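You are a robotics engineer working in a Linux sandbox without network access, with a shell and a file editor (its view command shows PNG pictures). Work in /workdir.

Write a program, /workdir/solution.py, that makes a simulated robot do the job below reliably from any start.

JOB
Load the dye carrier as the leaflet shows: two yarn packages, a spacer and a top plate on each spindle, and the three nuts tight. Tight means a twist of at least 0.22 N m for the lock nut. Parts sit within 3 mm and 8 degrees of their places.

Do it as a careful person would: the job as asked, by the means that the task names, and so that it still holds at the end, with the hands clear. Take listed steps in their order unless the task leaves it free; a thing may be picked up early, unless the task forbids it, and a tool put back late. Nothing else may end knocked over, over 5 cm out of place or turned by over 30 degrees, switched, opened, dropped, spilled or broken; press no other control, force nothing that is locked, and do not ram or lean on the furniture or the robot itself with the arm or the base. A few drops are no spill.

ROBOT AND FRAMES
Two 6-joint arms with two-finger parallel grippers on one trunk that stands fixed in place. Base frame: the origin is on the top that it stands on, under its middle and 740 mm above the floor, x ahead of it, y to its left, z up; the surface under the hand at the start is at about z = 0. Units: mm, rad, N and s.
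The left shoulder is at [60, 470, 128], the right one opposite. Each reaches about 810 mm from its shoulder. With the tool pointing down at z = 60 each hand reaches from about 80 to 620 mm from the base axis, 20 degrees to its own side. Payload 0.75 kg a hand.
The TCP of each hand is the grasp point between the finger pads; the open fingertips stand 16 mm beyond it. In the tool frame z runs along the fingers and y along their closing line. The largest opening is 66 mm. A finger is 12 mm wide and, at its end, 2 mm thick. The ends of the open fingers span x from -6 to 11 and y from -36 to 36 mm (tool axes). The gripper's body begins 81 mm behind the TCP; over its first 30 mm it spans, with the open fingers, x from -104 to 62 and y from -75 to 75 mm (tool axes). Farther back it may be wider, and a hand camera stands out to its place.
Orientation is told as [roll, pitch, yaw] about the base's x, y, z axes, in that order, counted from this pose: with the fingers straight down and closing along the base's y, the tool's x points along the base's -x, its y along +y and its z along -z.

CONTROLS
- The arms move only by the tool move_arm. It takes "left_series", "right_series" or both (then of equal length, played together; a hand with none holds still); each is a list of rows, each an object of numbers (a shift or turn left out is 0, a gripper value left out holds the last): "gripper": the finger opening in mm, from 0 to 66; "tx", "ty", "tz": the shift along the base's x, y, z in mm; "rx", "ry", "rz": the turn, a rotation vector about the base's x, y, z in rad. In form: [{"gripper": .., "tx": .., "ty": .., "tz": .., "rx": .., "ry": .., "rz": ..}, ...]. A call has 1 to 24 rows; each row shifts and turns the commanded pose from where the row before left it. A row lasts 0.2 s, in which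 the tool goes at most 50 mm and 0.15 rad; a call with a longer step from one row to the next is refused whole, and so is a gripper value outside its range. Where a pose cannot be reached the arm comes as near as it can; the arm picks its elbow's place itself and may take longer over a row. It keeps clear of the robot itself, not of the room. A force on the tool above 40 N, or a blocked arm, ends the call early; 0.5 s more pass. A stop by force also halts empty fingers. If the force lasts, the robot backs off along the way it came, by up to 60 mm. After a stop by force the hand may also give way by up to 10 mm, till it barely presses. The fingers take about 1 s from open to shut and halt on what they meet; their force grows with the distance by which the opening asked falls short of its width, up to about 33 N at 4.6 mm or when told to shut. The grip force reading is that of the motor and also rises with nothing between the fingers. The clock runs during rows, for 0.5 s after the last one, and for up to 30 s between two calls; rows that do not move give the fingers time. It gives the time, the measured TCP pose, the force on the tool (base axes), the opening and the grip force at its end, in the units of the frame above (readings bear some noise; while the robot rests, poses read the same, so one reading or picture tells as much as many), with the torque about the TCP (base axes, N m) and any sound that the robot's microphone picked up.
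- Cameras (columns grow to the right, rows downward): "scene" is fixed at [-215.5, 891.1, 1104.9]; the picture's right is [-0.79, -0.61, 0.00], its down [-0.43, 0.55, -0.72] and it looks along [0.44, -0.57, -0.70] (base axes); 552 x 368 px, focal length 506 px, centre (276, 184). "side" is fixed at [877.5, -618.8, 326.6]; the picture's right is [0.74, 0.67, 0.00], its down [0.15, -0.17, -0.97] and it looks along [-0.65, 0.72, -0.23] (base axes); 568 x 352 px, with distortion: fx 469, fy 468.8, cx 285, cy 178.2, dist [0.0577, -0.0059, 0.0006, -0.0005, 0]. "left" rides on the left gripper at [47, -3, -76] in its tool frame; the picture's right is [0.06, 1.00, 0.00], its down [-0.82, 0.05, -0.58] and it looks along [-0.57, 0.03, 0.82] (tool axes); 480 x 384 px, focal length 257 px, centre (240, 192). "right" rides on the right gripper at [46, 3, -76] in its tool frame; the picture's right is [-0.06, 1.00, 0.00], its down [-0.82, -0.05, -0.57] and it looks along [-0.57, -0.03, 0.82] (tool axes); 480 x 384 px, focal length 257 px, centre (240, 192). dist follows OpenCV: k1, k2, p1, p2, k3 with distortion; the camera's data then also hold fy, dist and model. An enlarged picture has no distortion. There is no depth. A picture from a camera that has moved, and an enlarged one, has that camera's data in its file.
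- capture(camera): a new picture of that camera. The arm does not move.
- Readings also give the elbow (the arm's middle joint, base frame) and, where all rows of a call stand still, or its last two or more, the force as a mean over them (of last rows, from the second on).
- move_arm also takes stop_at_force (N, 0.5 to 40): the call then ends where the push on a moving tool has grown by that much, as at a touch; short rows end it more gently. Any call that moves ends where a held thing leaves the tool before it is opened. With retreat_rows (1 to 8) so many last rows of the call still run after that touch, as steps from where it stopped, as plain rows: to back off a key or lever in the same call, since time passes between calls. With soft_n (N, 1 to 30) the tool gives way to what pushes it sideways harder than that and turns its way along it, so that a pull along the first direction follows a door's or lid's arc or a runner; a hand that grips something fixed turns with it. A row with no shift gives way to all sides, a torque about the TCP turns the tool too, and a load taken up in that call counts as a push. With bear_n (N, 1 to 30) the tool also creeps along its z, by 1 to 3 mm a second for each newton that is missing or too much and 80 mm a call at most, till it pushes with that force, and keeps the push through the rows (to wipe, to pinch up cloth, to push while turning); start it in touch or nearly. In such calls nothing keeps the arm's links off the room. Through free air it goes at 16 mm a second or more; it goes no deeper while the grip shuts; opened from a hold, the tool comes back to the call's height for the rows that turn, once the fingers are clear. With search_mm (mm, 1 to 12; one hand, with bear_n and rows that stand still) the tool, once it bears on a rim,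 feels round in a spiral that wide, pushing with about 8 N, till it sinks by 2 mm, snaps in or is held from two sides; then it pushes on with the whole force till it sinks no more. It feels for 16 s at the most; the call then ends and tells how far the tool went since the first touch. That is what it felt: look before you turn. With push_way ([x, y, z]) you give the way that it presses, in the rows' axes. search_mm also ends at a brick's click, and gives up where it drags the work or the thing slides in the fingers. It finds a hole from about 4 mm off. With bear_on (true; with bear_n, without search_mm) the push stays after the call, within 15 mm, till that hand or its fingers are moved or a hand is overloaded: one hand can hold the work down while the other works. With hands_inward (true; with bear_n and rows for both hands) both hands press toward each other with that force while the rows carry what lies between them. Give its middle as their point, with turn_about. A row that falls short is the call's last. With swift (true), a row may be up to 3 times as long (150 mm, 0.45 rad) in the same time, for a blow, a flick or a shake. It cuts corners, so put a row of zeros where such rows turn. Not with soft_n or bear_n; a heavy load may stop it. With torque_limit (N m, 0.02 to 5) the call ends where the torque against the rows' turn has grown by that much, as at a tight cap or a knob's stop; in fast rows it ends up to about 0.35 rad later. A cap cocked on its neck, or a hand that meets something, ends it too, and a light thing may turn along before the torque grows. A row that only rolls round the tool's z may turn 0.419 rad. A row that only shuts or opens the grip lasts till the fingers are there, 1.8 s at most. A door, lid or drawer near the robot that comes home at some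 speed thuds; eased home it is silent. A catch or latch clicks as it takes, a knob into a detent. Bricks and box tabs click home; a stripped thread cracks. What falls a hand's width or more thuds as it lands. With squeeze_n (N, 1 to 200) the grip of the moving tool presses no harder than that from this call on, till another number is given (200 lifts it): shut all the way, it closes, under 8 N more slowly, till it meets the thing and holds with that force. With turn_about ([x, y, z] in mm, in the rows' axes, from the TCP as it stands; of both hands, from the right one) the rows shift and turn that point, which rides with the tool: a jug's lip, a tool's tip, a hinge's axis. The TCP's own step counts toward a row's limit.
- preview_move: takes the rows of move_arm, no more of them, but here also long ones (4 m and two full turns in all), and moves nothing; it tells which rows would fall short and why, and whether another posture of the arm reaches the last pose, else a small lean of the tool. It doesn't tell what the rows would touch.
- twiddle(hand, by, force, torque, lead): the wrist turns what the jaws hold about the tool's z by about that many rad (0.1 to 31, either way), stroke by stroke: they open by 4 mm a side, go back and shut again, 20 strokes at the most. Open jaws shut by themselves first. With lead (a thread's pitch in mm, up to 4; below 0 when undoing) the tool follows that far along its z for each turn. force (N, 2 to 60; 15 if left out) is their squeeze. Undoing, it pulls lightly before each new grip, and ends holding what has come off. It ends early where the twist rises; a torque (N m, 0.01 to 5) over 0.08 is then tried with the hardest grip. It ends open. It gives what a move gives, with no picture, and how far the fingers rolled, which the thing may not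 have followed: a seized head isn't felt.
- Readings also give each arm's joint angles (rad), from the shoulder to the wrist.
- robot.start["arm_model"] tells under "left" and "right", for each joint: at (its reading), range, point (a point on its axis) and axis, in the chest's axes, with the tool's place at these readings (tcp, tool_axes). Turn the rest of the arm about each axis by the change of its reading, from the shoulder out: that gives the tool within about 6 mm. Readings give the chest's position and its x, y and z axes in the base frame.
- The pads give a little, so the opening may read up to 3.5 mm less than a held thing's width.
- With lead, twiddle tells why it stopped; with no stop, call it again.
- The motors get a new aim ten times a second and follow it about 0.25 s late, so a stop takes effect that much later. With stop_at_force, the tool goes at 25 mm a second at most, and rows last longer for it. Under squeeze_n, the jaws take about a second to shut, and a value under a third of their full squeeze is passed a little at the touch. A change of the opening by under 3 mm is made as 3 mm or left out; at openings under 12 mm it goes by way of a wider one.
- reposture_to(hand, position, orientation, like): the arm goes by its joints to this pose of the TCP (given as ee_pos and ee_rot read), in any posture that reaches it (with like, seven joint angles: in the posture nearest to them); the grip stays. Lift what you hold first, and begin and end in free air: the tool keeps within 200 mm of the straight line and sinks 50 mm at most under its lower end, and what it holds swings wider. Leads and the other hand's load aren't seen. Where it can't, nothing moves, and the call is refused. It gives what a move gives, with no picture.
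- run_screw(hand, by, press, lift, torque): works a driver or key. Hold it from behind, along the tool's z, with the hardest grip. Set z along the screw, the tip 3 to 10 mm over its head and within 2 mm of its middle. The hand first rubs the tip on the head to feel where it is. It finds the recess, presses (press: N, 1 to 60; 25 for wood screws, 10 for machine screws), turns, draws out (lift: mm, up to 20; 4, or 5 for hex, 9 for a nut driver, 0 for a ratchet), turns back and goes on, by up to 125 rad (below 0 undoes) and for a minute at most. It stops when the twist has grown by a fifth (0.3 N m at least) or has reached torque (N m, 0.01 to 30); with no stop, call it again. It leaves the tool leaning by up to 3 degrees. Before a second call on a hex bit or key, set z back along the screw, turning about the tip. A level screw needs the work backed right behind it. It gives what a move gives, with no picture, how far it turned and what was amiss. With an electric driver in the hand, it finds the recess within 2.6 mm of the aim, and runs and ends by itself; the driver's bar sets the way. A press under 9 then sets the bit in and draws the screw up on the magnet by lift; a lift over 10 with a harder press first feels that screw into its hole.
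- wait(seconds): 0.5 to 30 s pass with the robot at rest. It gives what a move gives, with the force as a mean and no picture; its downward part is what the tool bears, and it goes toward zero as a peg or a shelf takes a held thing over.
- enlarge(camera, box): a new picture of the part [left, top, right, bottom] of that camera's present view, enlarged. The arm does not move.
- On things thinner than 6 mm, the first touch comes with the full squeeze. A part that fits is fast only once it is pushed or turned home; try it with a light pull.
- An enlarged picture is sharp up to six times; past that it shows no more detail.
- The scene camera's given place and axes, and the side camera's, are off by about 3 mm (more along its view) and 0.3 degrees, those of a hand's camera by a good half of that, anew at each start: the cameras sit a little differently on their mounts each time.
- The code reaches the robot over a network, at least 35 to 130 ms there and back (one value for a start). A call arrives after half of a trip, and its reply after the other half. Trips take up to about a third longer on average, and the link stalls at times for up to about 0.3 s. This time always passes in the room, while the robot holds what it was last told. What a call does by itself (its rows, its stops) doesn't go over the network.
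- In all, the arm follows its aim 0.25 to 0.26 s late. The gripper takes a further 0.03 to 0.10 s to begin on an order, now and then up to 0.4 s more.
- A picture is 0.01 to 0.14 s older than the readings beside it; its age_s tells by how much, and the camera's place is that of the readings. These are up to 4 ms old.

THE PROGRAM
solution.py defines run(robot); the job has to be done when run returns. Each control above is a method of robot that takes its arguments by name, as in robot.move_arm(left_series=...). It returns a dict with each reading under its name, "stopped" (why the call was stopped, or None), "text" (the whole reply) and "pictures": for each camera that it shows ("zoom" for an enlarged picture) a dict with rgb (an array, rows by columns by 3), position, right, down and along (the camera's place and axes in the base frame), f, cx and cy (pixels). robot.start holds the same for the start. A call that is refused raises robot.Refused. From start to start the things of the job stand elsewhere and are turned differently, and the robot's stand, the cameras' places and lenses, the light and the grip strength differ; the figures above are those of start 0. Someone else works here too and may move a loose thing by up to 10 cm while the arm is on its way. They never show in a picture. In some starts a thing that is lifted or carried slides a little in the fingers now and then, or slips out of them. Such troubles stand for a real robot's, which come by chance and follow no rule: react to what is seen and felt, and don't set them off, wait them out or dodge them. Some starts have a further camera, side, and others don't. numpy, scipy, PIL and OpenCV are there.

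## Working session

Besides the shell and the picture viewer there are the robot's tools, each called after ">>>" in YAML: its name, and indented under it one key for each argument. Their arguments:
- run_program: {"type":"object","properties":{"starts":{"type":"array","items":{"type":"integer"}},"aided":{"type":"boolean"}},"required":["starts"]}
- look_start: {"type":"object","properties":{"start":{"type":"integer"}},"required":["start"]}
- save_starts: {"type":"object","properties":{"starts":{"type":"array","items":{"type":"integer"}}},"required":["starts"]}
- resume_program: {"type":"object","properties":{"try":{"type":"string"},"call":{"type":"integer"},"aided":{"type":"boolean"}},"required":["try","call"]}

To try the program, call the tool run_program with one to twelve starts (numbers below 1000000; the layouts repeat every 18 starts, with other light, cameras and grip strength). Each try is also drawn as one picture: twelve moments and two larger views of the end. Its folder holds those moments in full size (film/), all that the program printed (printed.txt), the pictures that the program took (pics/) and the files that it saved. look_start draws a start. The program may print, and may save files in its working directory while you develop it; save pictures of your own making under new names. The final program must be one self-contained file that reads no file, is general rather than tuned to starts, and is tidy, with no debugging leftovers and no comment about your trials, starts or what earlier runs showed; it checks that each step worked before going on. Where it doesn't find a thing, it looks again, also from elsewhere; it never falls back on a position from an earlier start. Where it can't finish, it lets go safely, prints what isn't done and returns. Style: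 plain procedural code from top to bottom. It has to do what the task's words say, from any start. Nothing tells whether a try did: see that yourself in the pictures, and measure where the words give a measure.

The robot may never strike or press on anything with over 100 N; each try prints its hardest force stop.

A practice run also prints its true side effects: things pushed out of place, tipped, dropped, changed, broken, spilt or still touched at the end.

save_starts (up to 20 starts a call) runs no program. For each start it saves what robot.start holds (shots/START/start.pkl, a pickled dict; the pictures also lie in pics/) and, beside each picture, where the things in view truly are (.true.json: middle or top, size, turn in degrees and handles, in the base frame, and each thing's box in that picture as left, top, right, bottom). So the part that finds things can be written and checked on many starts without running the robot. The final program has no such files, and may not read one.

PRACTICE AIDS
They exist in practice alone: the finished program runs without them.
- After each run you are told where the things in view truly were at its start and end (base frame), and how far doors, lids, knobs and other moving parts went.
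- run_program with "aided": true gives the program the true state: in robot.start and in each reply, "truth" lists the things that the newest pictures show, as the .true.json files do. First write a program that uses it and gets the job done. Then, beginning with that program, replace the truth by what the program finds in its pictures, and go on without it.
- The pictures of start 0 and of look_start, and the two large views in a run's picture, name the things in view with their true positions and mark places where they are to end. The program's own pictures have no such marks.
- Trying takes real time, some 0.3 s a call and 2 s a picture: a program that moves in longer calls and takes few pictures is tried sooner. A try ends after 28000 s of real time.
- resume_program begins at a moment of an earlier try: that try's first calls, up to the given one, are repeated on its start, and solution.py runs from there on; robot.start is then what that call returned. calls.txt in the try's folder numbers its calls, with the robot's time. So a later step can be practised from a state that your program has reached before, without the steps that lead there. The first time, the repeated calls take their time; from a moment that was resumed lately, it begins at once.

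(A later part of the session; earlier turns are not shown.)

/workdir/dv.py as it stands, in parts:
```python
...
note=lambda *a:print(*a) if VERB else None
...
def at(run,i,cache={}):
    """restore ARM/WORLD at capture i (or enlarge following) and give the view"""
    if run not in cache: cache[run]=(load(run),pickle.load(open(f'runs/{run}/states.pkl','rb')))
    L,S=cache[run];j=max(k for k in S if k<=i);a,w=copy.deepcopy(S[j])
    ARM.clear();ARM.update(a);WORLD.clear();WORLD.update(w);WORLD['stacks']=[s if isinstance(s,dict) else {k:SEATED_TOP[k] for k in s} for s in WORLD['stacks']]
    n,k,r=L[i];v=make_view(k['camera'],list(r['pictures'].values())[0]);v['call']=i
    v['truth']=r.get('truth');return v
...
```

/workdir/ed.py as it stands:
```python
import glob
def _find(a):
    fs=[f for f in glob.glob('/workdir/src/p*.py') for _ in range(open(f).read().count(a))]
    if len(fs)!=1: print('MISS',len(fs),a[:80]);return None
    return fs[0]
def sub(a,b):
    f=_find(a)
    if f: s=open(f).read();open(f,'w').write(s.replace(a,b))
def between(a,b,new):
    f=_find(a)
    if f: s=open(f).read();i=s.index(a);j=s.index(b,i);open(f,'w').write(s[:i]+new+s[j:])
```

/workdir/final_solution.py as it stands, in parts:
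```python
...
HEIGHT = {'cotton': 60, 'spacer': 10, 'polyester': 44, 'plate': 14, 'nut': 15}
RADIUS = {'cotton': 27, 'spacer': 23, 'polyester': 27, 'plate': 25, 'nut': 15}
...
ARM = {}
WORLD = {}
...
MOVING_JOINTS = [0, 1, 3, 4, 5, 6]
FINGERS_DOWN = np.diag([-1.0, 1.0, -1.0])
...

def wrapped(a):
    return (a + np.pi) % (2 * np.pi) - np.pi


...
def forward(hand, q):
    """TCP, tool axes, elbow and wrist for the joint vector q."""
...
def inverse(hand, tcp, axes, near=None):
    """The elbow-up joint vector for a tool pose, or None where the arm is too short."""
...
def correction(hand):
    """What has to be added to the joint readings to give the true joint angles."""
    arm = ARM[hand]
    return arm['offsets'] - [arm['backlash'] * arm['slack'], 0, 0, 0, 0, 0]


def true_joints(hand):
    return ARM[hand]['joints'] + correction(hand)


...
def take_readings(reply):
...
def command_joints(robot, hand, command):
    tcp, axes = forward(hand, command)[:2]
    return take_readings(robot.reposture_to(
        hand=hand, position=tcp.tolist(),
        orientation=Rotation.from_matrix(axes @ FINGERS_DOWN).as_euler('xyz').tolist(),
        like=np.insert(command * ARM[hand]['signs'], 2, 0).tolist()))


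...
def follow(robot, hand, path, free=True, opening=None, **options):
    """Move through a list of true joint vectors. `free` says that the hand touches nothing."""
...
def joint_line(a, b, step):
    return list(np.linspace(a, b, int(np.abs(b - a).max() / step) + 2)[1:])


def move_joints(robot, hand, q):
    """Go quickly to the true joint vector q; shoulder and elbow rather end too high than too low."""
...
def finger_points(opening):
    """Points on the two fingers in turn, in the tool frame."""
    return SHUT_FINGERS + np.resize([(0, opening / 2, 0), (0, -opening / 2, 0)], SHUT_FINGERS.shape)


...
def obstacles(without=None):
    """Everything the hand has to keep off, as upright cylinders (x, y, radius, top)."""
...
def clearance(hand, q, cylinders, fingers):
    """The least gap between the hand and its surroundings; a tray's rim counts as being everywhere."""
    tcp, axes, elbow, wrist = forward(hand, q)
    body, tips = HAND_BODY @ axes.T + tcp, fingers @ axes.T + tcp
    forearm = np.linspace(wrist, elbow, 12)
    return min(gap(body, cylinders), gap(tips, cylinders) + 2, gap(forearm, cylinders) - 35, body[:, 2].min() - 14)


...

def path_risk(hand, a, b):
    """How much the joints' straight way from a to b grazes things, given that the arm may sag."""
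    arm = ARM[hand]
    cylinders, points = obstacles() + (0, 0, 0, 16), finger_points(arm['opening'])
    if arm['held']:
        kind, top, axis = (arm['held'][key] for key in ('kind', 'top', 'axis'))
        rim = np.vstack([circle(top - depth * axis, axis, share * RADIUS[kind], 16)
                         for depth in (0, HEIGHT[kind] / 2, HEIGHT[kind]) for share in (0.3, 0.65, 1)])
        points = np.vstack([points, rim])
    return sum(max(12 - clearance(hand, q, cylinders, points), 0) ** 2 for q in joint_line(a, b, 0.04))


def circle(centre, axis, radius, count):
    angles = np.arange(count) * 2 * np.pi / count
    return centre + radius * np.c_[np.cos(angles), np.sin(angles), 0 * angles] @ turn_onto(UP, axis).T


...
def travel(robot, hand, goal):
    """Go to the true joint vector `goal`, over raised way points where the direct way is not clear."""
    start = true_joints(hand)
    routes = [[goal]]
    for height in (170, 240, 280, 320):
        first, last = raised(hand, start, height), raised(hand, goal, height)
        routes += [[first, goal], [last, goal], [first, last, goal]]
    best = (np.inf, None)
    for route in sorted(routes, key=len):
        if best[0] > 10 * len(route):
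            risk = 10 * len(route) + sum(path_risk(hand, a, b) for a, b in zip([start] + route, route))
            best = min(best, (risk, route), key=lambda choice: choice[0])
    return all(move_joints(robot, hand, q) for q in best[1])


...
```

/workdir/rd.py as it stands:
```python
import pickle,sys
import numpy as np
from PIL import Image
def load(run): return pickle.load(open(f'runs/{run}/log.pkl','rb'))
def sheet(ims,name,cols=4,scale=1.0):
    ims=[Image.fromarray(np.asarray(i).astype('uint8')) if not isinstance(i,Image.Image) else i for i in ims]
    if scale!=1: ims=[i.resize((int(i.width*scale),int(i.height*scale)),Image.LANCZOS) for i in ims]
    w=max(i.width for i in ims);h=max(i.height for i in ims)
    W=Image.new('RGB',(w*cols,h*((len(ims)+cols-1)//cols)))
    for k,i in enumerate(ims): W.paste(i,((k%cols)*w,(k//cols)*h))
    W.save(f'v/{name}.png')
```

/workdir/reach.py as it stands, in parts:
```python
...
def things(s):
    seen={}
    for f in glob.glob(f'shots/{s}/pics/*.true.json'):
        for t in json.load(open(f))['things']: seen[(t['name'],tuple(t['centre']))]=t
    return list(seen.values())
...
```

```bash
cd /workdir; export PYTHONPATH=$PYTHONPATH:/workdir OMP_NUM_THREADS=1; python3 - <<'E'
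from ed import *
between('def path_risk(hand, a, b):','def circle(','''def clearances(hand, path):
    """The least gap of the hand and its load at each point of a path, given that the arm may sag."""
    arm = ARM[hand]
    cylinders, points = obstacles() + (0, 0, 0, 16), finger_points(arm['opening'])
    if arm['held']:
        kind, top, axis = (arm['held'][key] for key in ('kind', 'top', 'axis'))
        rim = np.vstack([circle(top - depth * axis, axis, share * RADIUS[kind], 16)
                         for depth in (0, HEIGHT[kind] / 2, HEIGHT[kind]) for share in (0.3, 0.65, 1)])
        points = np.vstack([points, rim])
    return np.array([clearance(hand, q, cylinders, points) for q in path])


def path_risk(hand, a, b):
    """How much the joints' straight way from a to b grazes things."""
    return (np.maximum(12 - clearances(hand, joint_line(a, b, 0.04)), 0) ** 2).sum()


def tool_line(hand, a, b, count):
    """The way from a to b on which the tool's place, roll, pitch and yaw change evenly, or None."""
    first, last = (np.r_[tcp, orientation(axes)] for tcp, axes, _, _ in (forward(hand, a), forward(hand, b)))
    for laps in (0, -1, 1):
        path = [a]
        for pose in np.linspace(first, last + (0, 0, 0, 0, 0, 2 * np.pi * laps), count)[1:]:
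            q = inverse(hand, pose[:3], Rotation.from_euler('xyz', pose[3:]).as_matrix() @ FINGERS_DOWN, path[-1])
            path.append(path[-1] if q is None else q)
        if np.abs(path[-1] - b).max() < 0.05:
            return path
    return None


def go_straight(robot, hand, goal):
    """Take the joints' straight way. A quick move may take the tool's instead, so that has to be clear too."""
    start = true_joints(hand)
    other_way = tool_line(hand, start, goal, 40)
    needed = np.minimum(clearances(hand, np.linspace(start, goal, 40)) - 6, 25)
    if other_way and (clearances(hand, other_way) < needed).any():
        note('led', hand, start, goal)
        return follow(robot, hand, joint_line(start, goal, 0.09))
    return move_joints(robot, hand, goal)


''')
sub("    return all(move_joints(robot, hand, q) for q in best[1])","    return all(go_straight(robot, hand, q) for q in best[1])")
sub('''    return take_readings(robot.reposture_to(
        hand=hand, position=tcp.tolist(),
        orientation=Rotation.from_matrix(axes @ FINGERS_DOWN).as_euler('xyz').tolist(),
        like=np.insert(command * ARM[hand]['signs'], 2, 0).tolist()))''','''    return take_readings(robot.reposture_to(
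        hand=hand, position=tcp.tolist(), orientation=orientation(axes).tolist(),
        like=np.insert(command * ARM[hand]['signs'], 2, 0).tolist()))''')
sub('''def wrapped(a):''','''def orientation(axes):
    """The tool's roll, pitch and yaw."""
    return Rotation.from_matrix(axes @ FINGERS_DOWN).as_euler('xyz')


def wrapped(a):''')
E
grep -n "move_joints\|orientation" src/p*.py
cat > t_rep7.py <<'E'
from dv import *
import dv
from collections import Counter
C=Counter();hit=[]
dv.follow=lambda r,h,p:hit.append(len(p)) or 'led';dv.move_joints=lambda *a:'quick'
for run in ['033_start50012']+[r.split('/')[1] for r in sorted(glob.glob('runs/02[34]_*'))]:
    L=load(run);S=pickle.load(open(f'runs/{run}/states.pkl','rb'));t=0
    for i,(nm,k,r) in enumerate(L):
        if i in S:
            a_,w_=copy.deepcopy(S[i]);ARM.clear();ARM.update(a_);WORLD.clear();WORLD.update(w_)
        if nm=='reposture_to' and i>4 and not r['stopped']:
            h=k['hand'];b=np.array(r[h+'_joint angles'])[MOVING_JOINTS]*ARM[h]['signs']+correction(h)
            t0=time.process_time();o=go_straight(None,h,b);C[o]+=1;C['cpu']+=time.process_time()-t0
            if o=='led': print(run,i,true_joints(h),b,bool(ARM[h]['held']),hit[-1])
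        if ARM and i>4 and 'left_joint angles' in r: take_readings(r)
print(C)
v=at('033_start50012',222);s=np.array([1.049,.22,1.674,-.36,1.637,-.658])
print('at the stop',clearance('right',s+correction('right'),obstacles(),finger_points(44.8)))
E
python3 t_rep7.py | cut -c1-200
```

```text
src/p1_arm.py:50:def orientation(axes):
src/p1_arm.py:197:        hand=hand, position=tcp.tolist(), orientation=orientation(axes).tolist(),
src/p1_arm.py:253:def move_joints(robot, hand, q):
src/p2_plan.py:322:    first, last = (np.r_[tcp, orientation(axes)] for tcp, axes, _, _ in (forward(hand, a), forward(hand, b)))
src/p2_plan.py:341:    return move_joints(robot, hand, goal)
033_start50012 138 [-1.11  0.47  1.06 -0.44  1.31 -2.15] [-0.   -0.56  1.96  0.    1.73 -0.01] False 24
033_start50012 179 [ 0.55  0.17  1.86 -0.05  1.63 -0.09] [0.99 0.3  1.29 0.44 1.33 2.09] True 25
033_start50012 223 [ 1.   -0.14  2.24 -0.6   0.84 -1.78] [ 1.05 -0.26  1.93  0.19  0.95  2.78] True 51
023_start56 68 [-0.87  0.11  1.57 -0.13  0.96 -2.88] [-0.76 -0.13  2.12  0.53  0.87  1.96] False 54
023_start56 166 [0.73 0.16 1.46 0.55 1.2  2.06] [1.16 0.35 1.21 0.18 0.96 2.81] True 9
023_start56 242 [-0.87  0.1   1.59 -0.13  0.94 -2.87] [-0.1   0.05  1.98  0.01  1.65  0.02] False 33
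023_start56 298 [-1.17  0.08  1.61  0.15  0.94  2.88] [-0.   -0.55  1.97  0.    1.72  0.  ] False 32
023_start56 326 [ 1.11  0.61  0.55 -0.12  1.37 -2.95] [ 0.82  0.7   1.04 -0.43  1.86 -0.79] False 25
023_start56 358 [1.18 0.57 0.55 0.14 1.4  2.94] [ 0.95  0.73  0.96 -0.45  1.74 -1.02] False 44
023_start56 701 [-1.13  0.46  0.95 -0.01  1.73 -0.07] [ 0.   -0.55  1.97  0.    1.73  0.  ] False 13
023_start61 70 [-1.03  0.57  0.87  0.16  1.22  2.83] [-1.03 -0.14  2.12  0.56  0.94  1.83] False 14
023_start61 128 [-1.19  0.69  0.69  0.3   1.13  2.68] [ 0.   -0.56  1.98 -0.    1.72  0.  ] False 30
023_start61 140 [0.41 0.04 2.02 0.59 0.89 1.78] [0.72 0.21 1.37 0.34 1.16 2.35] True 8
023_start61 274 [-1.15  0.28  1.33  0.13  1.01  2.89] [-0.65 -0.08  1.77 -0.66  1.24 -1.81] False 53
023_start61 309 [-1.19  0.69  0.69  0.28  1.14  2.7 ] [ 0.   -0.55  1.97 -0.    1.72  0.01] False 30
023_start61 322 [ 0.69  0.2   1.81 -0.52  0.83 -2.02] [ 0.98  0.14  1.47 -0.14  1.03 -2.84] True 10
023_start61 343 [ 0.95  0.33  0.99 -0.12  1.26 -2.9 ] [ 0.65  0.07  2.   -0.6   0.88 -1.75] False 13
023_start61 373 [ 1.12  0.17  1.1  -0.13  1.3  -2.9 ] [ 0.49  0.41  1.5  -0.46  1.51 -1.  ] False 22
023_start61 525 [ 0.56 -0.06  2.15  0.6   0.85  1.77] [ 0.99 -0.18  1.84 -0.16  1.01 -2.81] True 51
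023_start61 829 [ 0.91  0.28  1.24 -0.    1.62  0.36] [ 0.01 -0.56  1.97  0.    1.72  0.  ] False 11
023_start63 258 [-0.81  0.59  0.86 -0.13  1.14 -2.9 ] [-0.74  0.04  1.98  0.57  0.9   1.83] False 53
023_start63 316 [-1.05  0.58  0.87  0.12  1.12  2.94] [ 0.   -0.55  1.98  0.    1.72 -0.  ] False 33
023_start63 445 [0.68 0.03 2.03 0.59 0.88 1.78] [ 1.1   0.32  1.27 -0.14  1.08 -2.82] True 52
023_start63 462 [ 1.05  0.58  0.53 -0.09  1.52 -2.92] [ 0.33 -0.13  2.24  0.62  0.95  1.56] False 50
023_start63 647 [-0.83  0.75  0.49 -0.05  1.48  0.11] [-0.93  0.65  0.52  0.    1.96 -2.9 ] False 34
023_start63 753 [-0.92  0.75  0.43  0.01  1.97  0.18] [ 0.   -0.55  1.97  0.    1.72  0.  ] False 18
023_start63 830 [ 0.91  0.8   0.36 -0.02  1.96 -0.24] [-0.   -0.56  1.98  0.    1.72 -0.  ] False 18
023_start67 71 [-0.8   0.29  1.31 -0.14  1.03 -2.87] [-0.38 -0.05  2.02 -0.53  0.91 -1.94] False 11
023_start67 99 [-0.87 -0.03  1.73 -0.14  0.92 -2.86] [-0.39 -0.54  2.48 -0.49  1.44 -1.05] False 21
023_start67 294 [-0.8   0.3   1.32 -0.12  1.02 -2.89] [-0.53 -0.44  2.04 -0.49  1.34 -1.91] False 11
023_start67 365 [-1.09  0.28  1.34  0.17  1.02  2.8 ] [-0.   -0.56  1.98  0.    1.72  0.  ] False 32
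023_start67 393 [ 1.01  0.62  0.62 -0.13  1.28 -2.97] [ 0.78  0.56  1.31 -0.47  1.76 -0.77] False 25
023_start67 443 [ 0.8   0.59  1.18 -0.36  1.76 -0.77] [ 1.11  0.12  1.49 -0.14  1.04 -2.8 ] True 23
023_start67 890 [-1.01  0.74  0.46 -0.02  1.92 -0.15] [-0.   -0.55  1.96  0.    1.73  0.01] False 17
024_start72 68 [-0.77  0.31  1.28 -0.39  1.17 -2.27] [-0.7  -0.27  2.26  0.58  1.11  1.53] False 43
024_start72 126 [-1.14  0.29  1.3   0.13  1.06  2.88] [-0.   -0.55  1.97 -0.    1.73  0.  ] False 33
024_start72 198 [ 1.21  0.56  0.52 -0.12  1.48 -2.98] [ 0.72  0.34  1.61 -0.1   1.7  -0.19] False 32
024_start72 255 [ 0.8   0.4   1.51 -0.12  1.74 -0.23] [ 1.17  0.03  1.63 -0.15  1.01 -2.79] True 29
024_start72 311 [-0.87  0.24  1.39 -0.12  1.   -2.88] [-0.98 -0.64  2.59  0.56  1.08  1.67] False 51
024_start72 525 [ 1.04  0.54  0.58 -0.12  1.46 -2.95] [0.87 0.32 1.66 0.39 1.52 0.78] False 42
024_start72 780 [-0.89  0.74  0.45 -0.    1.97  0.27] [-1.01  0.3   1.12  0.    1.72 -2.9 ] False 36
024_start72 869 [-1.01  0.29  1.21 -0.    1.64 -0.04] [-0.   -0.55  1.97  0.    1.72 -0.  ] False 12
024_start72 949 [ 1.07  0.77  0.39 -0.    1.98 -0.07] [ 0.   -0.56  1.96 -0.    1.72  0.  ] False 18
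024_start75 68 [-0.86  0.25  1.37 -0.17  1.02 -2.82] [-1.12 -0.57  2.14  0.49  1.35  1.96] False 54
024_start75 112 [-0.42 -0.18  1.72  0.51  1.24  2.26] [-1.18  0.02  1.51  0.14  1.09  2.87] True 9
024_start75 129 [-1.15  0.23  1.41  0.13  0.99  2.89] [-0.   -0.56  1.97  0.    1.72  0.  ] False 33
024_start75 161 [0.97 0.53 0.94 0.13 1.12 2.88] [ 1.1  -0.19  2.05 -0.54  1.07 -1.84] False 53
024_start75 190 [ 1.2   0.62  0.57 -0.09  1.46 -2.99] [0.67 0.36 1.59 0.01 1.72 0.02] False 34
024_start75 258 [-0.87  0.25  1.38 -0.13  0.99 -2.88] [-0.76 -0.25  2.31  0.6   0.95  1.67] False 51
024_start75 347 [0.96 0.57 0.76 0.15 1.27 2.84] [ 0.91  0.1   1.95 -0.59  0.9  -1.77] False 52
024_start75 378 [ 1.21  0.58  0.59 -0.12  1.4  -2.94] [ 0.73  0.49  1.36 -0.38  1.65 -0.8 ] False 24
024_start75 519 [-0.   -0.58  1.97  0.    1.73  0.  ] [1.01 0.44 1.04 0.34 1.23 2.49] True 28
024_start75 539 [1.07 0.57 0.52 0.3  1.58 2.65] [ 0.72 -0.05  2.14  0.62  0.89  1.67] False 19
024_start75 1275 [-1.1   0.78  0.37 -0.    2.    0.39] [ 0.   -0.56  1.98 -0.    1.72  0.  ] False 18
024_start76 71 [-1.13  0.56  0.92  0.38  1.14  2.48] [-1.21 -0.18  2.18  0.51  0.84  2.04] False 14
024_start76 101 [-1.07  0.15  1.51  0.13  0.97  2.88] [-0.22 -0.7   2.55 -0.55  1.15 -1.73] False 52
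024_start76 126 [-1.1   0.36  1.21 -0.24  1.1  -2.65] [-0.   -0.56  1.97 -0.    1.73 -0.01] False 30
024_start76 191 [0.73 0.27 1.7  0.04 1.68 0.07] [ 1.19 -0.12  1.8  -0.16  1.   -2.81] True 32
024_start76 243 [-1.09  0.54  0.8   0.24  1.24  2.7 ] [-0.46 -0.23  2.24  0.03  1.52  0.49] False 25
024_start76 289 [-1.19  0.28  1.62 -0.1   1.74  0.02] [-1.07  0.15  1.41 -0.19  1.09 -2.75] True 31
024_start76 309 [-1.12  0.36  1.22 -0.17  1.07 -2.79] [-0.   -0.55  1.97  0.    1.73  0.  ] False 32
024_start76 350 [ 0.84 -0.18  1.82 -0.45  1.22 -2.08] [ 1.16  0.18  1.41 -0.15  1.04 -2.86] True 9
024_start76 365 [ 1.12  0.53  0.57 -0.11  1.5  -2.95] [ 0.73  0.27  1.71 -0.38  1.52 -0.76] False 25
024_start76 398 [ 1.14  0.05  1.44 -0.13  1.13 -2.88] [ 0.89  0.06  1.97 -0.01  1.6  -0.02] False 32
024_start76 610 [ 0.93  0.76  0.42 -0.    1.97  0.08] [ 0.   -0.55  1.96 -0.    1.72 -0.  ] False 18
024_start76 718 [-1.01  0.6   0.69 -0.01  1.86  0.  ] [ 0.   -0.55  1.97  0.    1.72  0.  ] False 15
024_start78 70 [-1.    0.25  1.29  0.17  1.12  2.81] [-0.48 -0.22  2.21  0.56  0.93  1.85] False 11
024_start78 98 [-0.95 -0.07  1.78  0.15  0.94  2.87] [-1.16 -0.69  2.55  0.54  1.12  1.78] False 13
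024_start78 177 [-1.21  0.88  0.51  0.19  1.16  2.83] [-1.02 -0.37  2.07  0.27  0.81  2.64] True 18
024_start78 191 [-0.98 -0.15  1.91  0.24  0.78  2.75] [ 0.   -0.56  1.97 -0.    1.72  0.  ] False 31
024_start78 249 [-0.99  0.26  1.35  0.16  1.07  2.79] [-0.74 -0.71  2.45  0.51  1.2   1.86] False 13
024_start78 501 [ 0.   -0.56  1.98 -0.    1.73  0.  ] [ 1.24  0.43  1.08 -0.25  0.99 -2.74] True 31
024_start78 657 [-0.92  0.76  0.4   0.    1.97  0.  ] [-0.89  0.25  1.19 -0.    1.71 -2.9 ] False 33
024_start78 886 [-1.09  0.39  1.06  0.    1.69 -0.16] [-0.01 -0.56  1.97 -0.    1.72 -0.01] False 13
024_start80 126 [-1.11  0.46  1.05 -0.43  1.31 -2.21] [-0.   -0.56  1.97  0.01  1.73 -0.01] False 25
024_start80 155 [0.92 0.33 1.27 0.37 1.19 2.29] [ 0.56  0.27  1.72 -0.05  1.67 -0.08] False 27
024_start80 167 [ 0.55  0.16  1.86 -0.05  1.63 -0.1 ] [0.96 0.35 1.17 0.48 1.44 1.94] True 23
024_start80 196 [0.44 0.14 1.92 0.53 1.3  1.04] [ 1.12 -0.18  2.31 -0.63  0.87 -1.65] False 30
024_start80 207 [ 1.   -0.15  2.24 -0.61  0.84 -1.78] [ 1.06 -0.24  1.9   0.17  0.99  2.77] True 51
024_start80 327 [-0.34 -0.33  2.31 -0.03  1.51  0.5 ] [-1.    0.33  1.13 -0.46  1.4  -2.09] True 29
024_start80 347 [-1.11  0.48  1.04 -0.42  1.31 -2.16] [ 0.   -0.55  1.97 -0.    1.72  0.  ] False 25
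024_start80 677 [ 1.06  0.74  0.45 -0.01  1.93  0.5 ] [ 0.   -0.55  1.98 -0.    1.72  0.  ] False 17
024_start80 942 [ 1.17  0.29  1.22 -0.    1.61  0.49] [-0.   -0.55  1.97 -0.    1.72 -0.01] False 14
024_start86 54 [-0.63  0.04  1.91 -0.49  0.88 -2.08] [-0.86  0.32  1.11 -0.39  1.36 -2.29] True 9
024_start86 68 [-0.96  0.49  1.01 -0.37  1.26 -2.33] [-0.01  0.01  1.96 -0.58  0.92 -1.78] False 11
024_start86 124 [-1.16  0.22  1.42 -0.24  1.02 -2.63] [-0.   -0.55  1.97 -0.    1.72  0.  ] False 30
024_start86 185 [1.12 0.49 0.65 0.12 1.46 2.92] [ 0.7   0.32  1.64 -0.39  1.54 -0.78] False 42
024_start86 226 [-0.1  -0.17  2.17 -0.49  0.95 -1.81] [-0.86  0.31  1.17 -0.41  1.31 -2.26] True 12
024_start86 243 [-0.96  0.48  1.03 -0.38  1.24 -2.34] [-0.28 -0.11  2.15 -0.59  0.9  -1.78] False 13
024_start86 268 [-1.02  0.04  1.65 -0.15  0.94 -2.85] [ 0.36 -0.59  2.59 -0.64  1.05 -1.71] False 16
024_start86 300 [-1.17  0.27  1.33 -0.21  1.12 -2.68] [-0.01 -0.55  1.97  0.    1.72 -0.  ] False 30
024_start86 462 [ 0.42 -0.18  2.27  0.61  0.92  1.65] [ 1.11  0.02  1.65 -0.15  1.03 -2.77] True 50
024_start86 520 [1.12 0.4  1.15 0.12 1.07 2.9 ] [ 0.61 -0.42  1.76  0.42  1.49  2.21] False 10
024_start86 535 [ 0.58 -0.2   2.47  1.06  0.77  1.4 ] [ 1.3  -0.32  2.46 -0.59  0.75 -1.38] False 31
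024_start86 539 [ 1.3  -0.32  2.45 -0.6   0.75 -1.38] [ 0.96  0.17  1.83 -0.01  1.36  0.05] False 16
024_start86 714 [ 1.02  0.62  0.67 -0.    1.85  0.36] [ 0.01 -0.55  1.96 -0.    1.73  0.  ] False 15
024_start86 982 [ 1.21  0.44  0.98 -0.    1.72 -0.02] [-0.   -0.55  1.97  0.    1.72  0.  ] False 14
024_start88 99 [-1.18 -0.02  1.73 -0.12  0.91 -2.89] [-0.92 -0.61  2.51 -0.55  1.08 -1.75] False 13
024_start88 111 [-1.12 -0.59  2.39 -0.49  1.08 -1.98] [-1.03  0.31  1.13 -0.45  1.42 -2.08] True 14
024_start88 128 [-1.13  0.43  1.11 -0.45  1.29 -2.12] [ 0.   -0.56  1.97  0.    1.72 -0.  ] False 24
024_start88 140 [ 0.9   0.25  1.75 -0.2   1.64 -0.38] [ 1.17  0.01  1.65 -0.16  0.98 -2.86] True 28
024_start88 164 [ 1.13  0.13  1.33 -0.13  1.14 -2.85] [ 0.57 -0.09  2.2   0.62  0.89  1.64] False 50
024_start88 250 [-1.09  0.3   1.31 -0.13  1.   -2.88] [-0.33 -0.06  2.12 -0.03  1.62 -0.06] False 32
024_start88 310 [-1.14  0.46  1.05 -0.47  1.37 -2.05] [-0.   -0.55  1.97  0.    1.73 -0.01] False 23
024_start88 347 [ 1.13  0.13  1.15 -0.12  1.29 -2.92] [ 0.83  0.47  1.39 -0.29  1.72 -0.59] False 26
024_start88 416 [1.02 0.08 1.75 0.05 1.82 0.1 ] [ 1.17 -0.05  1.7  -0.15  0.99 -2.83] True 33
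024_start88 436 [ 1.13  0.15  1.29 -0.12  1.19 -2.91] [ 0.79 -0.06  2.15  0.01  1.57  0.  ] False 33
024_start88 463 [1.18 0.27 0.95 0.23 1.38 2.71] [ 0.69 -0.06  2.18 -0.53  0.67 -2.09] False 54
024_start88 580 [ 1.09  0.57  0.77  0.    1.81 -0.1 ] [ 0.   -0.55  1.96  0.    1.73  0.  ] False 14
024_start88 676 [-1.21  0.35  1.13 -0.01  1.67 -0.21] [-0.01 -0.55  1.96  0.    1.72 -0.  ] False 14
024_start89 74 [-0.91  0.5   1.   -0.15  1.14 -2.83] [-0.89  0.08  1.87  0.52  0.9   1.99] False 54
024_start89 114 [-1.   -0.55  2.13  0.46  1.27  2.07] [-1.19  0.25  1.21  0.12  1.18  2.89] True 11
024_start89 166 [0.88 0.4  1.16 0.12 1.07 2.97] [ 0.91 -0.1   1.96 -0.53  1.11 -1.76] False 53
024_start89 291 [-0.9   0.49  1.   -0.15  1.15 -2.83] [-0.29 -0.03  2.04  0.01  1.53  0.4 ] False 36
024_start89 317 [-1.08  0.13  1.16  0.12  1.29  2.92] [-0.7   0.4   1.44 -0.37  1.65 -0.63] False 40
024_start89 452 [0.63 0.2  1.81 0.49 1.39 1.  ] [0.86 0.14 1.4  0.13 1.05 2.86] True 21
024_start89 670 [ 0.93  0.75  0.45 -0.06  1.74  0.24] [ 0.01 -0.56  1.98 -0.    1.72 -0.  ] False 17
024_start89 796 [-1.02  0.58  0.74 -0.02  1.81  0.42] [-0.   -0.56  1.97 -0.    1.72  0.  ] False 14
024_start89 885 [ 1.01  0.44  0.98 -0.    1.71  0.01] [ 0.   -0.55  1.97  0.    1.72 -0.  ] False 12
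Counter({'quick': 891, 'led': 119, 'cpu': 57.832924070999965})
at the stop 0.158302741096918
```

```bash
cd /workdir; ls; wc -l src/*; cat final.py; cat build.sh
```

```text
a1.py
a2.py
a3.py
a4.py
a5.py
a6.py
build.sh
d_survey.py
devlib.py
dump.py
dv.py
e1.py
e2.py
e3.py
ed.py
final.py
final_solution.py
geo.py
kin.py
m1.py
mkresume.py
mot0.py
mot1.py
o1.txt
o2.txt
pics
pp.py
rd.py
reach.py
replay.py
runs
shots
slips.py
solution.py
solution_12of12.py
solution_v9.py
src
src_v1
src_v2
src_v3
src_v4
src_v5
src_v6
src_v7
src_v8
src_v9
start0
summ.py
t_227.py
t_86.py
t_b.py
t_b2.py
t_c7.py
t_cal.py
t_cal2.py
t_cal3.py
t_cal4.py
t_cal5.py
t_cal6.py
t_car.py
t_end.py
t_first.py
t_fs.py
t_gf.py
t_hand.py
t_leaf.py
t_ly0.py
t_ly1.py
t_ly2.py
t_ly3.py
t_ly4.py
t_ly5.py
t_ly6.py
t_ly7.py
t_ly8.py
t_ly9.py
t_nut.py
t_pics.py
t_plan.py
t_plan2.py
t_rep.py
t_rep2.py
t_rep3.py
t_rep4.py
t_rep5.py
t_rep6.py
t_rep7.py
t_rim.py
t_rim2.py
t_tilt.py
t_tr.py
t_tr2.py
t_turn.py
t_turn2.py
t_zone.py
t_zone2.py
t_zone3.py
tw.py
v
vis0.py
    30 src/p0_head.py
   308 src/p1_arm.py
   374 src/p2_plan.py
   448 src/p3_vision.py
   194 src/p4_measure.py
   252 src/p5_job.py
   234 src/p6_nuts.py
    40 src/p7_run.py
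    58 src/x_aided.py
    39 src/x_drop.py
    29 src/x_log.py
    42 src/x_one.py
    22 src/x_probe.py
    39 src/x_right.py
     9 src/x_short.py
    10 src/x_state.py
    17 src/x_survey.py
     7 src/x_tight.py
    34 src/x_tight2.py
    35 src/x_zone.py
  2221 total
import re,glob
s=''.join(open(f).read() for f in sorted(glob.glob('/workdir/src/p*.py')))
lines=[l for l in s.split('\n') if not re.match(r'\s*(if .*: )?note\(',l)]
s='\n'.join(lines)
assert 'note(' not in s and 'truth' not in s
open('/workdir/final_solution.py','w').write(s)
compile(s,'f','exec');print(len(lines),'lines; longest',max(map(len,lines)))
#!/bin/bash
# dev build: all parts + logging (+ extra files)
cd /workdir/src; cat p*.py "$@" x_log.py > ../solution.py; cd ..; python3 -c "import solution"
```

```bash
cd /workdir; cat src/p2_plan.py
```

```text
# ---------------------------------------------------------------- clearance and choice of poses

LIFT = 85
BESIDE_PART = (80, 35)
BESIDE_SPINDLE = (32, 60)
HOVER = 9
TILTS = np.radians(np.arange(-45, 56, 5))
LYING_COST = 100


def box_points(x, y, z):
    """Points on the faces of a box, at most 12 mm apart."""
    grid = np.stack(np.meshgrid(*[np.linspace(a, b, int(abs(b - a) / 12) + 2) for a, b in (x, y, z)]), -1)
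    inside = np.zeros(grid.shape[:3], bool)
    inside[1:-1, 1:-1, 1:-1] = True
    return grid[~inside]


HAND_BODY = np.vstack([
    box_points((-25, 25), (-76, 76), (-98, -72)),
    box_points((-28, 28), (-32, 32), (-235, -98)),
    box_points((-105, -55), (-25, 25), (-145, -83)),
    box_points((-55, 62), (-22, 22), (-111, -81)),
    box_points((25, 62), (-18, 18), (-95, -62)),
])


def shut_finger_points():
    points = []
    for z in np.linspace(16, -62, 9):
        share = min((16 - z) / 61, 1)
        for x in np.linspace(-6 - 18 * share, 6 + 24 * share, 5):
            for y in np.linspace(0, 2 + 30 * share, 3):
                points += [(x, y, z), (x, -y, z)]
    return np.array(points)


SHUT_FINGERS = shut_finger_points()


def finger_points(opening):
    """Points on the two fingers in turn, in the tool frame."""
    return SHUT_FINGERS + np.resize([(0, opening / 2, 0), (0, -opening / 2, 0)], SHUT_FINGERS.shape)


def middle_of(part):
    return part['top'] - HEIGHT[part['kind']] / 2 * part['axis']


def rim_points(part, margin=0):
    return np.vstack([circle(part['top'] - depth * part['axis'], part['axis'], radius + margin, 24)
                      for radius, *depths in PROFILE[part['kind']] for depth in depths])


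def toppled(part):
    return part['axis'][2] < 0.9


def obstacles(without=None):
    """Everything the hand has to keep off, as upright cylinders (x, y, radius, top)."""
    found = [(0, 0, 35, 900), (0, 0, 65, 70)] + WORLD['clutter']
    found += [(*arm['shoulder'][:2], radius, top) for arm in ARM.values() for radius, top in ((105, 20), (92, 170))]
    for part in WORLD['loose']:
        if part is not without:
            middle, lean = middle_of(part), norm(part['axis'][:2])
            half, radius = HEIGHT[part['kind']] / 2, RADIUS[part['kind']]
            top = middle[2] + half * abs(part['axis'][2]) + radius * lean
            found.append((*middle[:2], min(radius + half * lean, np.hypot(radius, half)), top))
    if WORLD['spindles'] is not None:
        found.append((*WORLD['spindles'].mean(axis=0), CARRIER_RADIUS, SEATED_TOP['washer']))
        for place, stack in zip(WORLD['spindles'], WORLD['stacks']):
            found.append((*place, 7, SPINDLE_TIP))
            found += [(*place, RADIUS[kind], top) for kind, top in stack.items()]
    return np.array(found, float)


def gap(points, cylinders):
    """The least gap between the points and the cylinders, 99 at the most."""
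    low, high = points.min(axis=0), points.max(axis=0)
    apart = np.maximum(low[:2] - cylinders[:, :2], cylinders[:, :2] - high[:2]).max(axis=1) - cylinders[:, 2]
    near = cylinders[np.maximum(apart, low[2] - cylinders[:, 3]) < 99]
    sideways = np.hypot(points[:, :1] - near[:, 0], points[:, 1:2] - near[:, 1]) - near[:, 2]
    return np.maximum(sideways, points[:, 2:] - near[:, 3]).min(initial=99)


def clearance(hand, q, cylinders, fingers):
    """The least gap between the hand and its surroundings; a tray's rim counts as being everywhere."""
    tcp, axes, elbow, wrist = forward(hand, q)
    body, tips = HAND_BODY @ axes.T + tcp, fingers @ axes.T + tcp
    forearm = np.linspace(wrist, elbow, 12)
    return min(gap(body, cylinders), gap(tips, cylinders) + 2, gap(forearm, cylinders) - 35, body[:, 2].min() - 14)


def grip_on(part, tcp, axes):
    """A part's top and axis in the frame of a tool at this pose."""
    return {'kind': part['kind'], 'top': axes.T @ (part['top'] - tcp), 'axis': axes.T @ part['axis']}


def grip_width(grip):
    return HEIGHT[grip['kind']] - 1.5 if abs(grip['axis'][1]) > 0.8 else GRIP_WIDTH[grip['kind']]


def planned_grip(kind, tilt):
    """A part's top and axis in the tool frame, for a tool that leans so that its camera is over the bore."""
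    if kind in PACKAGES:
        along, depth = max(47 / np.tan(tilt) - 76, -8), 12
    else:
        along, depth = 11, {'spacer': 0.5, 'plate': 0.5, 'nut': 3}[kind]
    axis = np.array([np.sin(tilt), 0, -np.cos(tilt)])
    return {'kind': kind, 'top': np.array([0, 0, along]) + depth * axis, 'axis': axis}


def pose_holding(grip, top, heading, axis=UP):
    """The tool pose that has the gripped part's top and axis there, the fingers pointing along `heading`."""
    upright = turn_onto(grip['axis'], UP)
    axes = turn_onto(UP, axis) @ about_z(heading - np.arctan2(upright[1, 2], upright[0, 2])) @ upright
    return top - axes @ grip['top'], axes


def righting_pose(part, heading, tilt, roll):
    """The tool pose that closes on the middle of a part, however that lies; `roll` is about the part's axis."""
    kind, axis = part['kind'], part['axis']
    if norm(axis[:2]) > 0.2:
        heading += wrapped(4 * (np.arctan2(axis[1], axis[0]) - heading)) / 4
    along, depth = (7, HEIGHT[kind] / 2) if kind in PACKAGES else (11, 5 if kind == 'nut' else 2)
    axes = turn(roll * axis) @ tool_axes(heading, tilt)
    tcp = part['top'] - depth * axis - along * axes[:, 2]
    fingertips = tcp[2] + (finger_points(OPENING[kind]) @ axes[2]).min()
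    return tcp + max(rim_points(part)[:, 2].min() + 2 - fingertips, 0) * UP, axes


def pose_over_part(grip, part, heading, height, back=0):
    """The tool pose for a grasp, drawn back from the part. A grip with a tilt is meant to stand it up."""
    if 'tilt' in grip:
        tcp, axes = righting_pose(part, heading, grip['tilt'], grip['roll'])
        return tcp - height * axes[:, 2], axes
    top = part['top'] + height * part['axis'] - back * about_z(heading)[:, 0]
    return pose_holding(grip, top, heading, part['axis'])


def pose_over_spindle(grip, index, heading, height, back=0):
    top = np.r_[WORLD['spindles'][index], SPINDLE_TIP + height + HEIGHT[grip['kind']]]
    return pose_holding(grip, top - back * about_z(heading)[:, 0], heading)


def posture_cost(hand, q):
    """Zero for an easy posture, rising near full stretch, a straight wrist, a joint's stop or the arm's foot."""
    if q is None or limit_margin(hand, q) < 0.05 or elbow_bend(hand, q) < 0.25 or q[4] < 0.2 or abs(q[3]) > 2:
        return np.inf
    tcp, _, _, wrist = forward(hand, q)
    line = np.linspace(tcp, wrist, 6) - ARM[hand]['shoulder']
    from_foot = np.hypot(np.hypot(*line[:, :2].T), np.maximum(line[:, 2] + 20, 0)).min()
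    return (40 * max(0.65 - elbow_bend(hand, q), 0) + 25 * max(0.6 - q[4], 0)
            + 60 * max(0.15 - limit_margin(hand, q), 0) + 2 * max(155 - from_foot, 0))


def shunning(heading, shunned):
    """A cost for having the fingers close along the same line as in an attempt that failed."""
    return sum(40 * np.cos(heading - other) ** 12 for other in shunned)


def plan_release(hand, grip, index, shunned=()):
    """The best way to bring a part down on a spindle: (cost, heading, height of its top at release)."""
    kind, place = grip['kind'], WORLD['spindles'][index]
    outward = np.arctan2(*(place - ARM[hand]['shoulder'][:2])[::-1])
    cylinders, fingers = obstacles(), finger_points(OPENING[kind])
    own = np.hypot(*(cylinders[:, :2] - place).T) < 1
    cylinders = cylinders[~own | (cylinders[:, 2] < 10)]
    best = (np.inf, None, None)
    for swerve in np.radians([10, 14, 20, 28, 36, 44, 52, 60, 70, 80]):
        for heading in (outward + swerve, outward - swerve):
            way = [inverse(hand, *pose_over_spindle(grip, index, heading, *offset))
                   for offset in ((HOVER + 8,), BESIDE_SPINDLE)]
            cost = max(posture_cost(hand, q) for q in way)
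            if cost == np.inf or np.ptp(way, axis=0)[5] > 1:
                continue
            cost += 4 * swerve + shunning(heading, shunned)
            for height in np.arange(SEATED_TOP[kind], SPINDLE_TIP + HEIGHT[kind] - 8, 5):
                if cost + 0.25 * (height - SEATED_TOP[kind]) >= best[0]:
                    break
                q = inverse(hand, *pose_holding(grip, np.r_[place, height], heading))
                if posture_cost(hand, q) < np.inf and clearance(hand, q, cylinders, fingers) > 7:
                    best = (cost + 0.25 * (height - SEATED_TOP[kind]), heading, height)
    return best


def plan_grasp(hand, grip, part, wrist_roll, headings):
    """The best heading to grip a part from: (cost, heading)."""
    cylinders, fingers = obstacles(part), finger_points(OPENING[part['kind']])
    closing = np.vstack([fingers, finger_points(grip_width(grip))])
    best = (np.inf, None)
    for heading in headings:
        way = [inverse(hand, *pose_over_part(grip, part, heading, *offset)) for offset in ((0,), (LIFT,), BESIDE_PART)]
        cost = max(posture_cost(hand, q) for q in way)
        if cost == np.inf or np.ptp(way, axis=0)[5] > 1:
            continue
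        q = way[0]
        cost += 1.2 * abs(q[5] - wrist_roll) + 2 * abs(q[3]) + shunning(heading, part.get('shunned', ()))
        tcp, axes, _, wrist = forward(hand, q)
        cost += 0.3 * max(wrist[0] - max(part['top'][0], 380), 0)
        cost += 4 * max(4 - gap(closing @ axes.T + tcp, WORLD['rims']), 0)
        if cost < best[0]:
            room = min(clearance(hand, q, cylinders, fingers) for q in way)
            cost += 2 * max(12 - room, 0) if room > 3 else np.inf
            best = min(best, (cost, heading), key=lambda choice: choice[0])
    return best


def plan_transfer(kind, index):
    """The cheapest way to take a loose part to a spindle: (cost, hand, part, grip, heading of the grasp)."""
    best = (np.inf, None, None, None, None)
    for hand in HANDS:
        side = np.sign(ARM[hand]['shoulder'][1])
        for tilt in (30, 33, 36, 39, 42):
            grip = planned_grip(kind, np.radians(tilt))
            cost, heading, height = plan_release(hand, grip, index)
            cost += 0.7 * (tilt - 30)
            for part in WORLD['loose']:
                across = 10 * (side * part['top'][1] < 0)
                if part['kind'] == kind and not toppled(part) and cost + across < best[0]:
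                    q = inverse(hand, *pose_holding(grip, np.r_[WORLD['spindles'][index], height], heading))
                    extra, grasp = plan_grasp(hand, grip, part, q[5], np.radians(np.arange(0, 360, 7.5)))
                    if cost + across + extra < best[0]:
                        best = (cost + across + extra, hand, part, grip, grasp)
    return best


def resting_tilts(grip):
    """The ways to set a gripped part down, the best first: (cost, tilt of the tool, height of the TCP).

    It had best stand upright; failing that, it may lie on its side.
    """
    low_points, ways = np.vstack([rim_points(grip), finger_points(0)]), []
    for tilt in TILTS:
        upward = tool_axes(0, tilt)[2]
        height = 1 - (low_points @ upward).min()
        lean = np.degrees(np.arccos(np.clip(grip['axis'] @ upward, -1, 1)))
        lean, allowed = (min(lean, 180 - lean), 7) if grip['kind'] in PACKAGES else (lean, 22)
        if height + (HAND_BODY @ upward).min() > 18 and (lean < allowed or abs(lean - 90) < 13):
            ways.append((lean if lean < allowed else LYING_COST + abs(lean - 90) + 5 * abs(tilt), tilt, height))
    return sorted(ways)


def righting_grasps(part):
    """Headings, tilts and rolls to try. A lying package can also be taken by its ends, or more from one side."""
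    axis = part['axis']
    facing = np.arctan2(axis[1], axis[0])
    if norm(axis[:2]) <= 0.2:
        grasps = [(heading, 0) for heading in np.radians(np.arange(0, 360, 15))]
    elif part['kind'] in PACKAGES and abs(axis[2]) < 0.3:
        grasps = [(facing + end, roll) for end in (0, np.pi) for roll in (0, -0.22, 0.22, -0.4, 0.4)]
        grasps += [(facing + side * np.pi / 2, 0) for side in (-1, 1)]
    else:
        grasps = [(facing, 0), (facing + np.pi, 0)]
    return [(heading, tilt, roll) for heading, roll in grasps for tilt in TILTS]


def plan_righting(parts, cost_limit=np.inf):
    """The cheapest grasp for setting one of the parts down better: (cost, hand, part, grip, heading)."""
    best = (cost_limit, None, None, None, None)
    for part in parts:
        for heading, tilt, roll in righting_grasps(part):
            grip = dict(grip_on(part, *righting_pose(part, heading, tilt, roll)), tilt=tilt, roll=roll)
            cost = 5 * abs(tilt) + 30 * abs(roll) + min(resting_tilts(grip), default=[np.inf])[0]
            for hand in HANDS if cost < best[0] else []:
                extra = plan_grasp(hand, grip, part, 0, [heading])[0]
                if cost + extra < best[0]:
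                    best = (cost + extra, hand, part, grip, heading)
    return best


def resting_poses(hand, tilt, height):
    """Tool poses for setting the held part on a bare spot of the table, the handiest first."""
    cylinders, fingers = obstacles(), finger_points(66)
    spots = sorted(WORLD['bare'], key=lambda spot: norm(spot - (250, 0.5 * ARM[hand]['shoulder'][1])))
    poses = []
    for rank, spot in enumerate([spot for spot in spots if gap(np.r_[spot, 0][None], cylinders) > 55][:80:4]):
        for heading in np.radians(np.arange(0, 360, 15)):
            tcp, axes = np.r_[spot, height], tool_axes(heading, tilt)
            way = [inverse(hand, tcp + rise * UP, axes) for rise in (0, LIFT)]
            cost = max(posture_cost(hand, q) for q in way)
            if cost < 10 and clearance(hand, way[0], cylinders, fingers) > 3:
                poses.append((cost + 0.3 * rank + np.abs(way[1] - true_joints(hand)).sum(), tcp, axes))
    return [pose[1:] for pose in sorted(poses, key=lambda pose: pose[0])]


def plan_rest(hand):
    """How to set the held part down, or None. One that has to lie is laid ready for being stood up, if it can be."""
    grip = ARM[hand]['held']
    for cost, tilt, height in resting_tilts(grip):
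        poses = resting_poses(hand, tilt, height)
        for tcp, axes in poses if cost >= LYING_COST else []:
            part = {'kind': grip['kind'], 'top': tcp + axes @ grip['top'], 'axis': axes @ grip['axis']}
            if plan_righting([part], 35)[1]:
                return tcp, axes
        if poses:
            return poses[0]
    return None


def clearances(hand, path):
    """The least gap of the hand and its load at each point of a path, given that the arm may sag."""
    arm = ARM[hand]
    cylinders, points = obstacles() + (0, 0, 0, 16), finger_points(arm['opening'])
    if arm['held']:
        kind, top, axis = (arm['held'][key] for key in ('kind', 'top', 'axis'))
        rim = np.vstack([circle(top - depth * axis, axis, share * RADIUS[kind], 16)
                         for depth in (0, HEIGHT[kind] / 2, HEIGHT[kind]) for share in (0.3, 0.65, 1)])
        points = np.vstack([points, rim])
    return np.array([clearance(hand, q, cylinders, points) for q in path])


def path_risk(hand, a, b):
    """How much the joints' straight way from a to b grazes things."""
    return (np.maximum(12 - clearances(hand, joint_line(a, b, 0.04)), 0) ** 2).sum()


def tool_line(hand, a, b, count):
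    """The way from a to b on which the tool's place, roll, pitch and yaw change evenly, or None."""
    first, last = (np.r_[tcp, orientation(axes)] for tcp, axes, _, _ in (forward(hand, a), forward(hand, b)))
    for laps in (0, -1, 1):
        path = [a]
        for pose in np.linspace(first, last + (0, 0, 0, 0, 0, 2 * np.pi * laps), count)[1:]:
            q = inverse(hand, pose[:3], Rotation.from_euler('xyz', pose[3:]).as_matrix() @ FINGERS_DOWN, path[-1])
            path.append(path[-1] if q is None else q)
        if np.abs(path[-1] - b).max() < 0.05:
            return path
    return None


def go_straight(robot, hand, goal):
    """Take the joints' straight way. A quick move may take the tool's instead, so that has to be clear too."""
    start = true_joints(hand)
    other_way = tool_line(hand, start, goal, 40)
    needed = np.minimum(clearances(hand, np.linspace(start, goal, 40)) - 6, 25)
    if other_way and (clearances(hand, other_way) < needed).any():
        note('led', hand, start, goal)
        return follow(robot, hand, joint_line(start, goal, 0.09))
    return move_joints(robot, hand, goal)


def circle(centre, axis, radius, count):
    angles = np.arange(count) * 2 * np.pi / count
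    return centre + radius * np.c_[np.cos(angles), np.sin(angles), 0 * angles] @ turn_onto(UP, axis).T


def raised(hand, q, height):
    """The pose q with its TCP at least that high, drawn toward the shoulder if the arm is too short."""
    tcp, axes = forward(hand, q)[:2]
    inward = unit(np.r_[ARM[hand]['shoulder'][:2] - tcp[:2], 0])
    for back in range(0, 200, 10):
        high = inverse(hand, np.r_[tcp[:2], max(tcp[2], height)] + back * inward, axes, q)
        if high is not None and elbow_bend(hand, high) > 0.3:
            limits = ARM[hand]['limits'] + ARM[hand]['offsets'][:, None]
            return np.clip(high, limits[:, 0] + 0.04, limits[:, 1] - 0.04)
    return q


def travel(robot, hand, goal):
    """Go to the true joint vector `goal`, over raised way points where the direct way is not clear."""
    start = true_joints(hand)
    routes = [[goal]]
    for height in (170, 240, 280, 320):
        first, last = raised(hand, start, height), raised(hand, goal, height)
        routes += [[first, goal], [last, goal], [first, last, goal]]
    best = (np.inf, None)
    for route in sorted(routes, key=len):
        if best[0] > 10 * len(route):
            risk = 10 * len(route) + sum(path_risk(hand, a, b) for a, b in zip([start] + route, route))
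            best = min(best, (risk, route), key=lambda choice: choice[0])
    if best[0] > 30: note('travel', hand, len(best[1]), best[0])
    return all(go_straight(robot, hand, q) for q in best[1])
```

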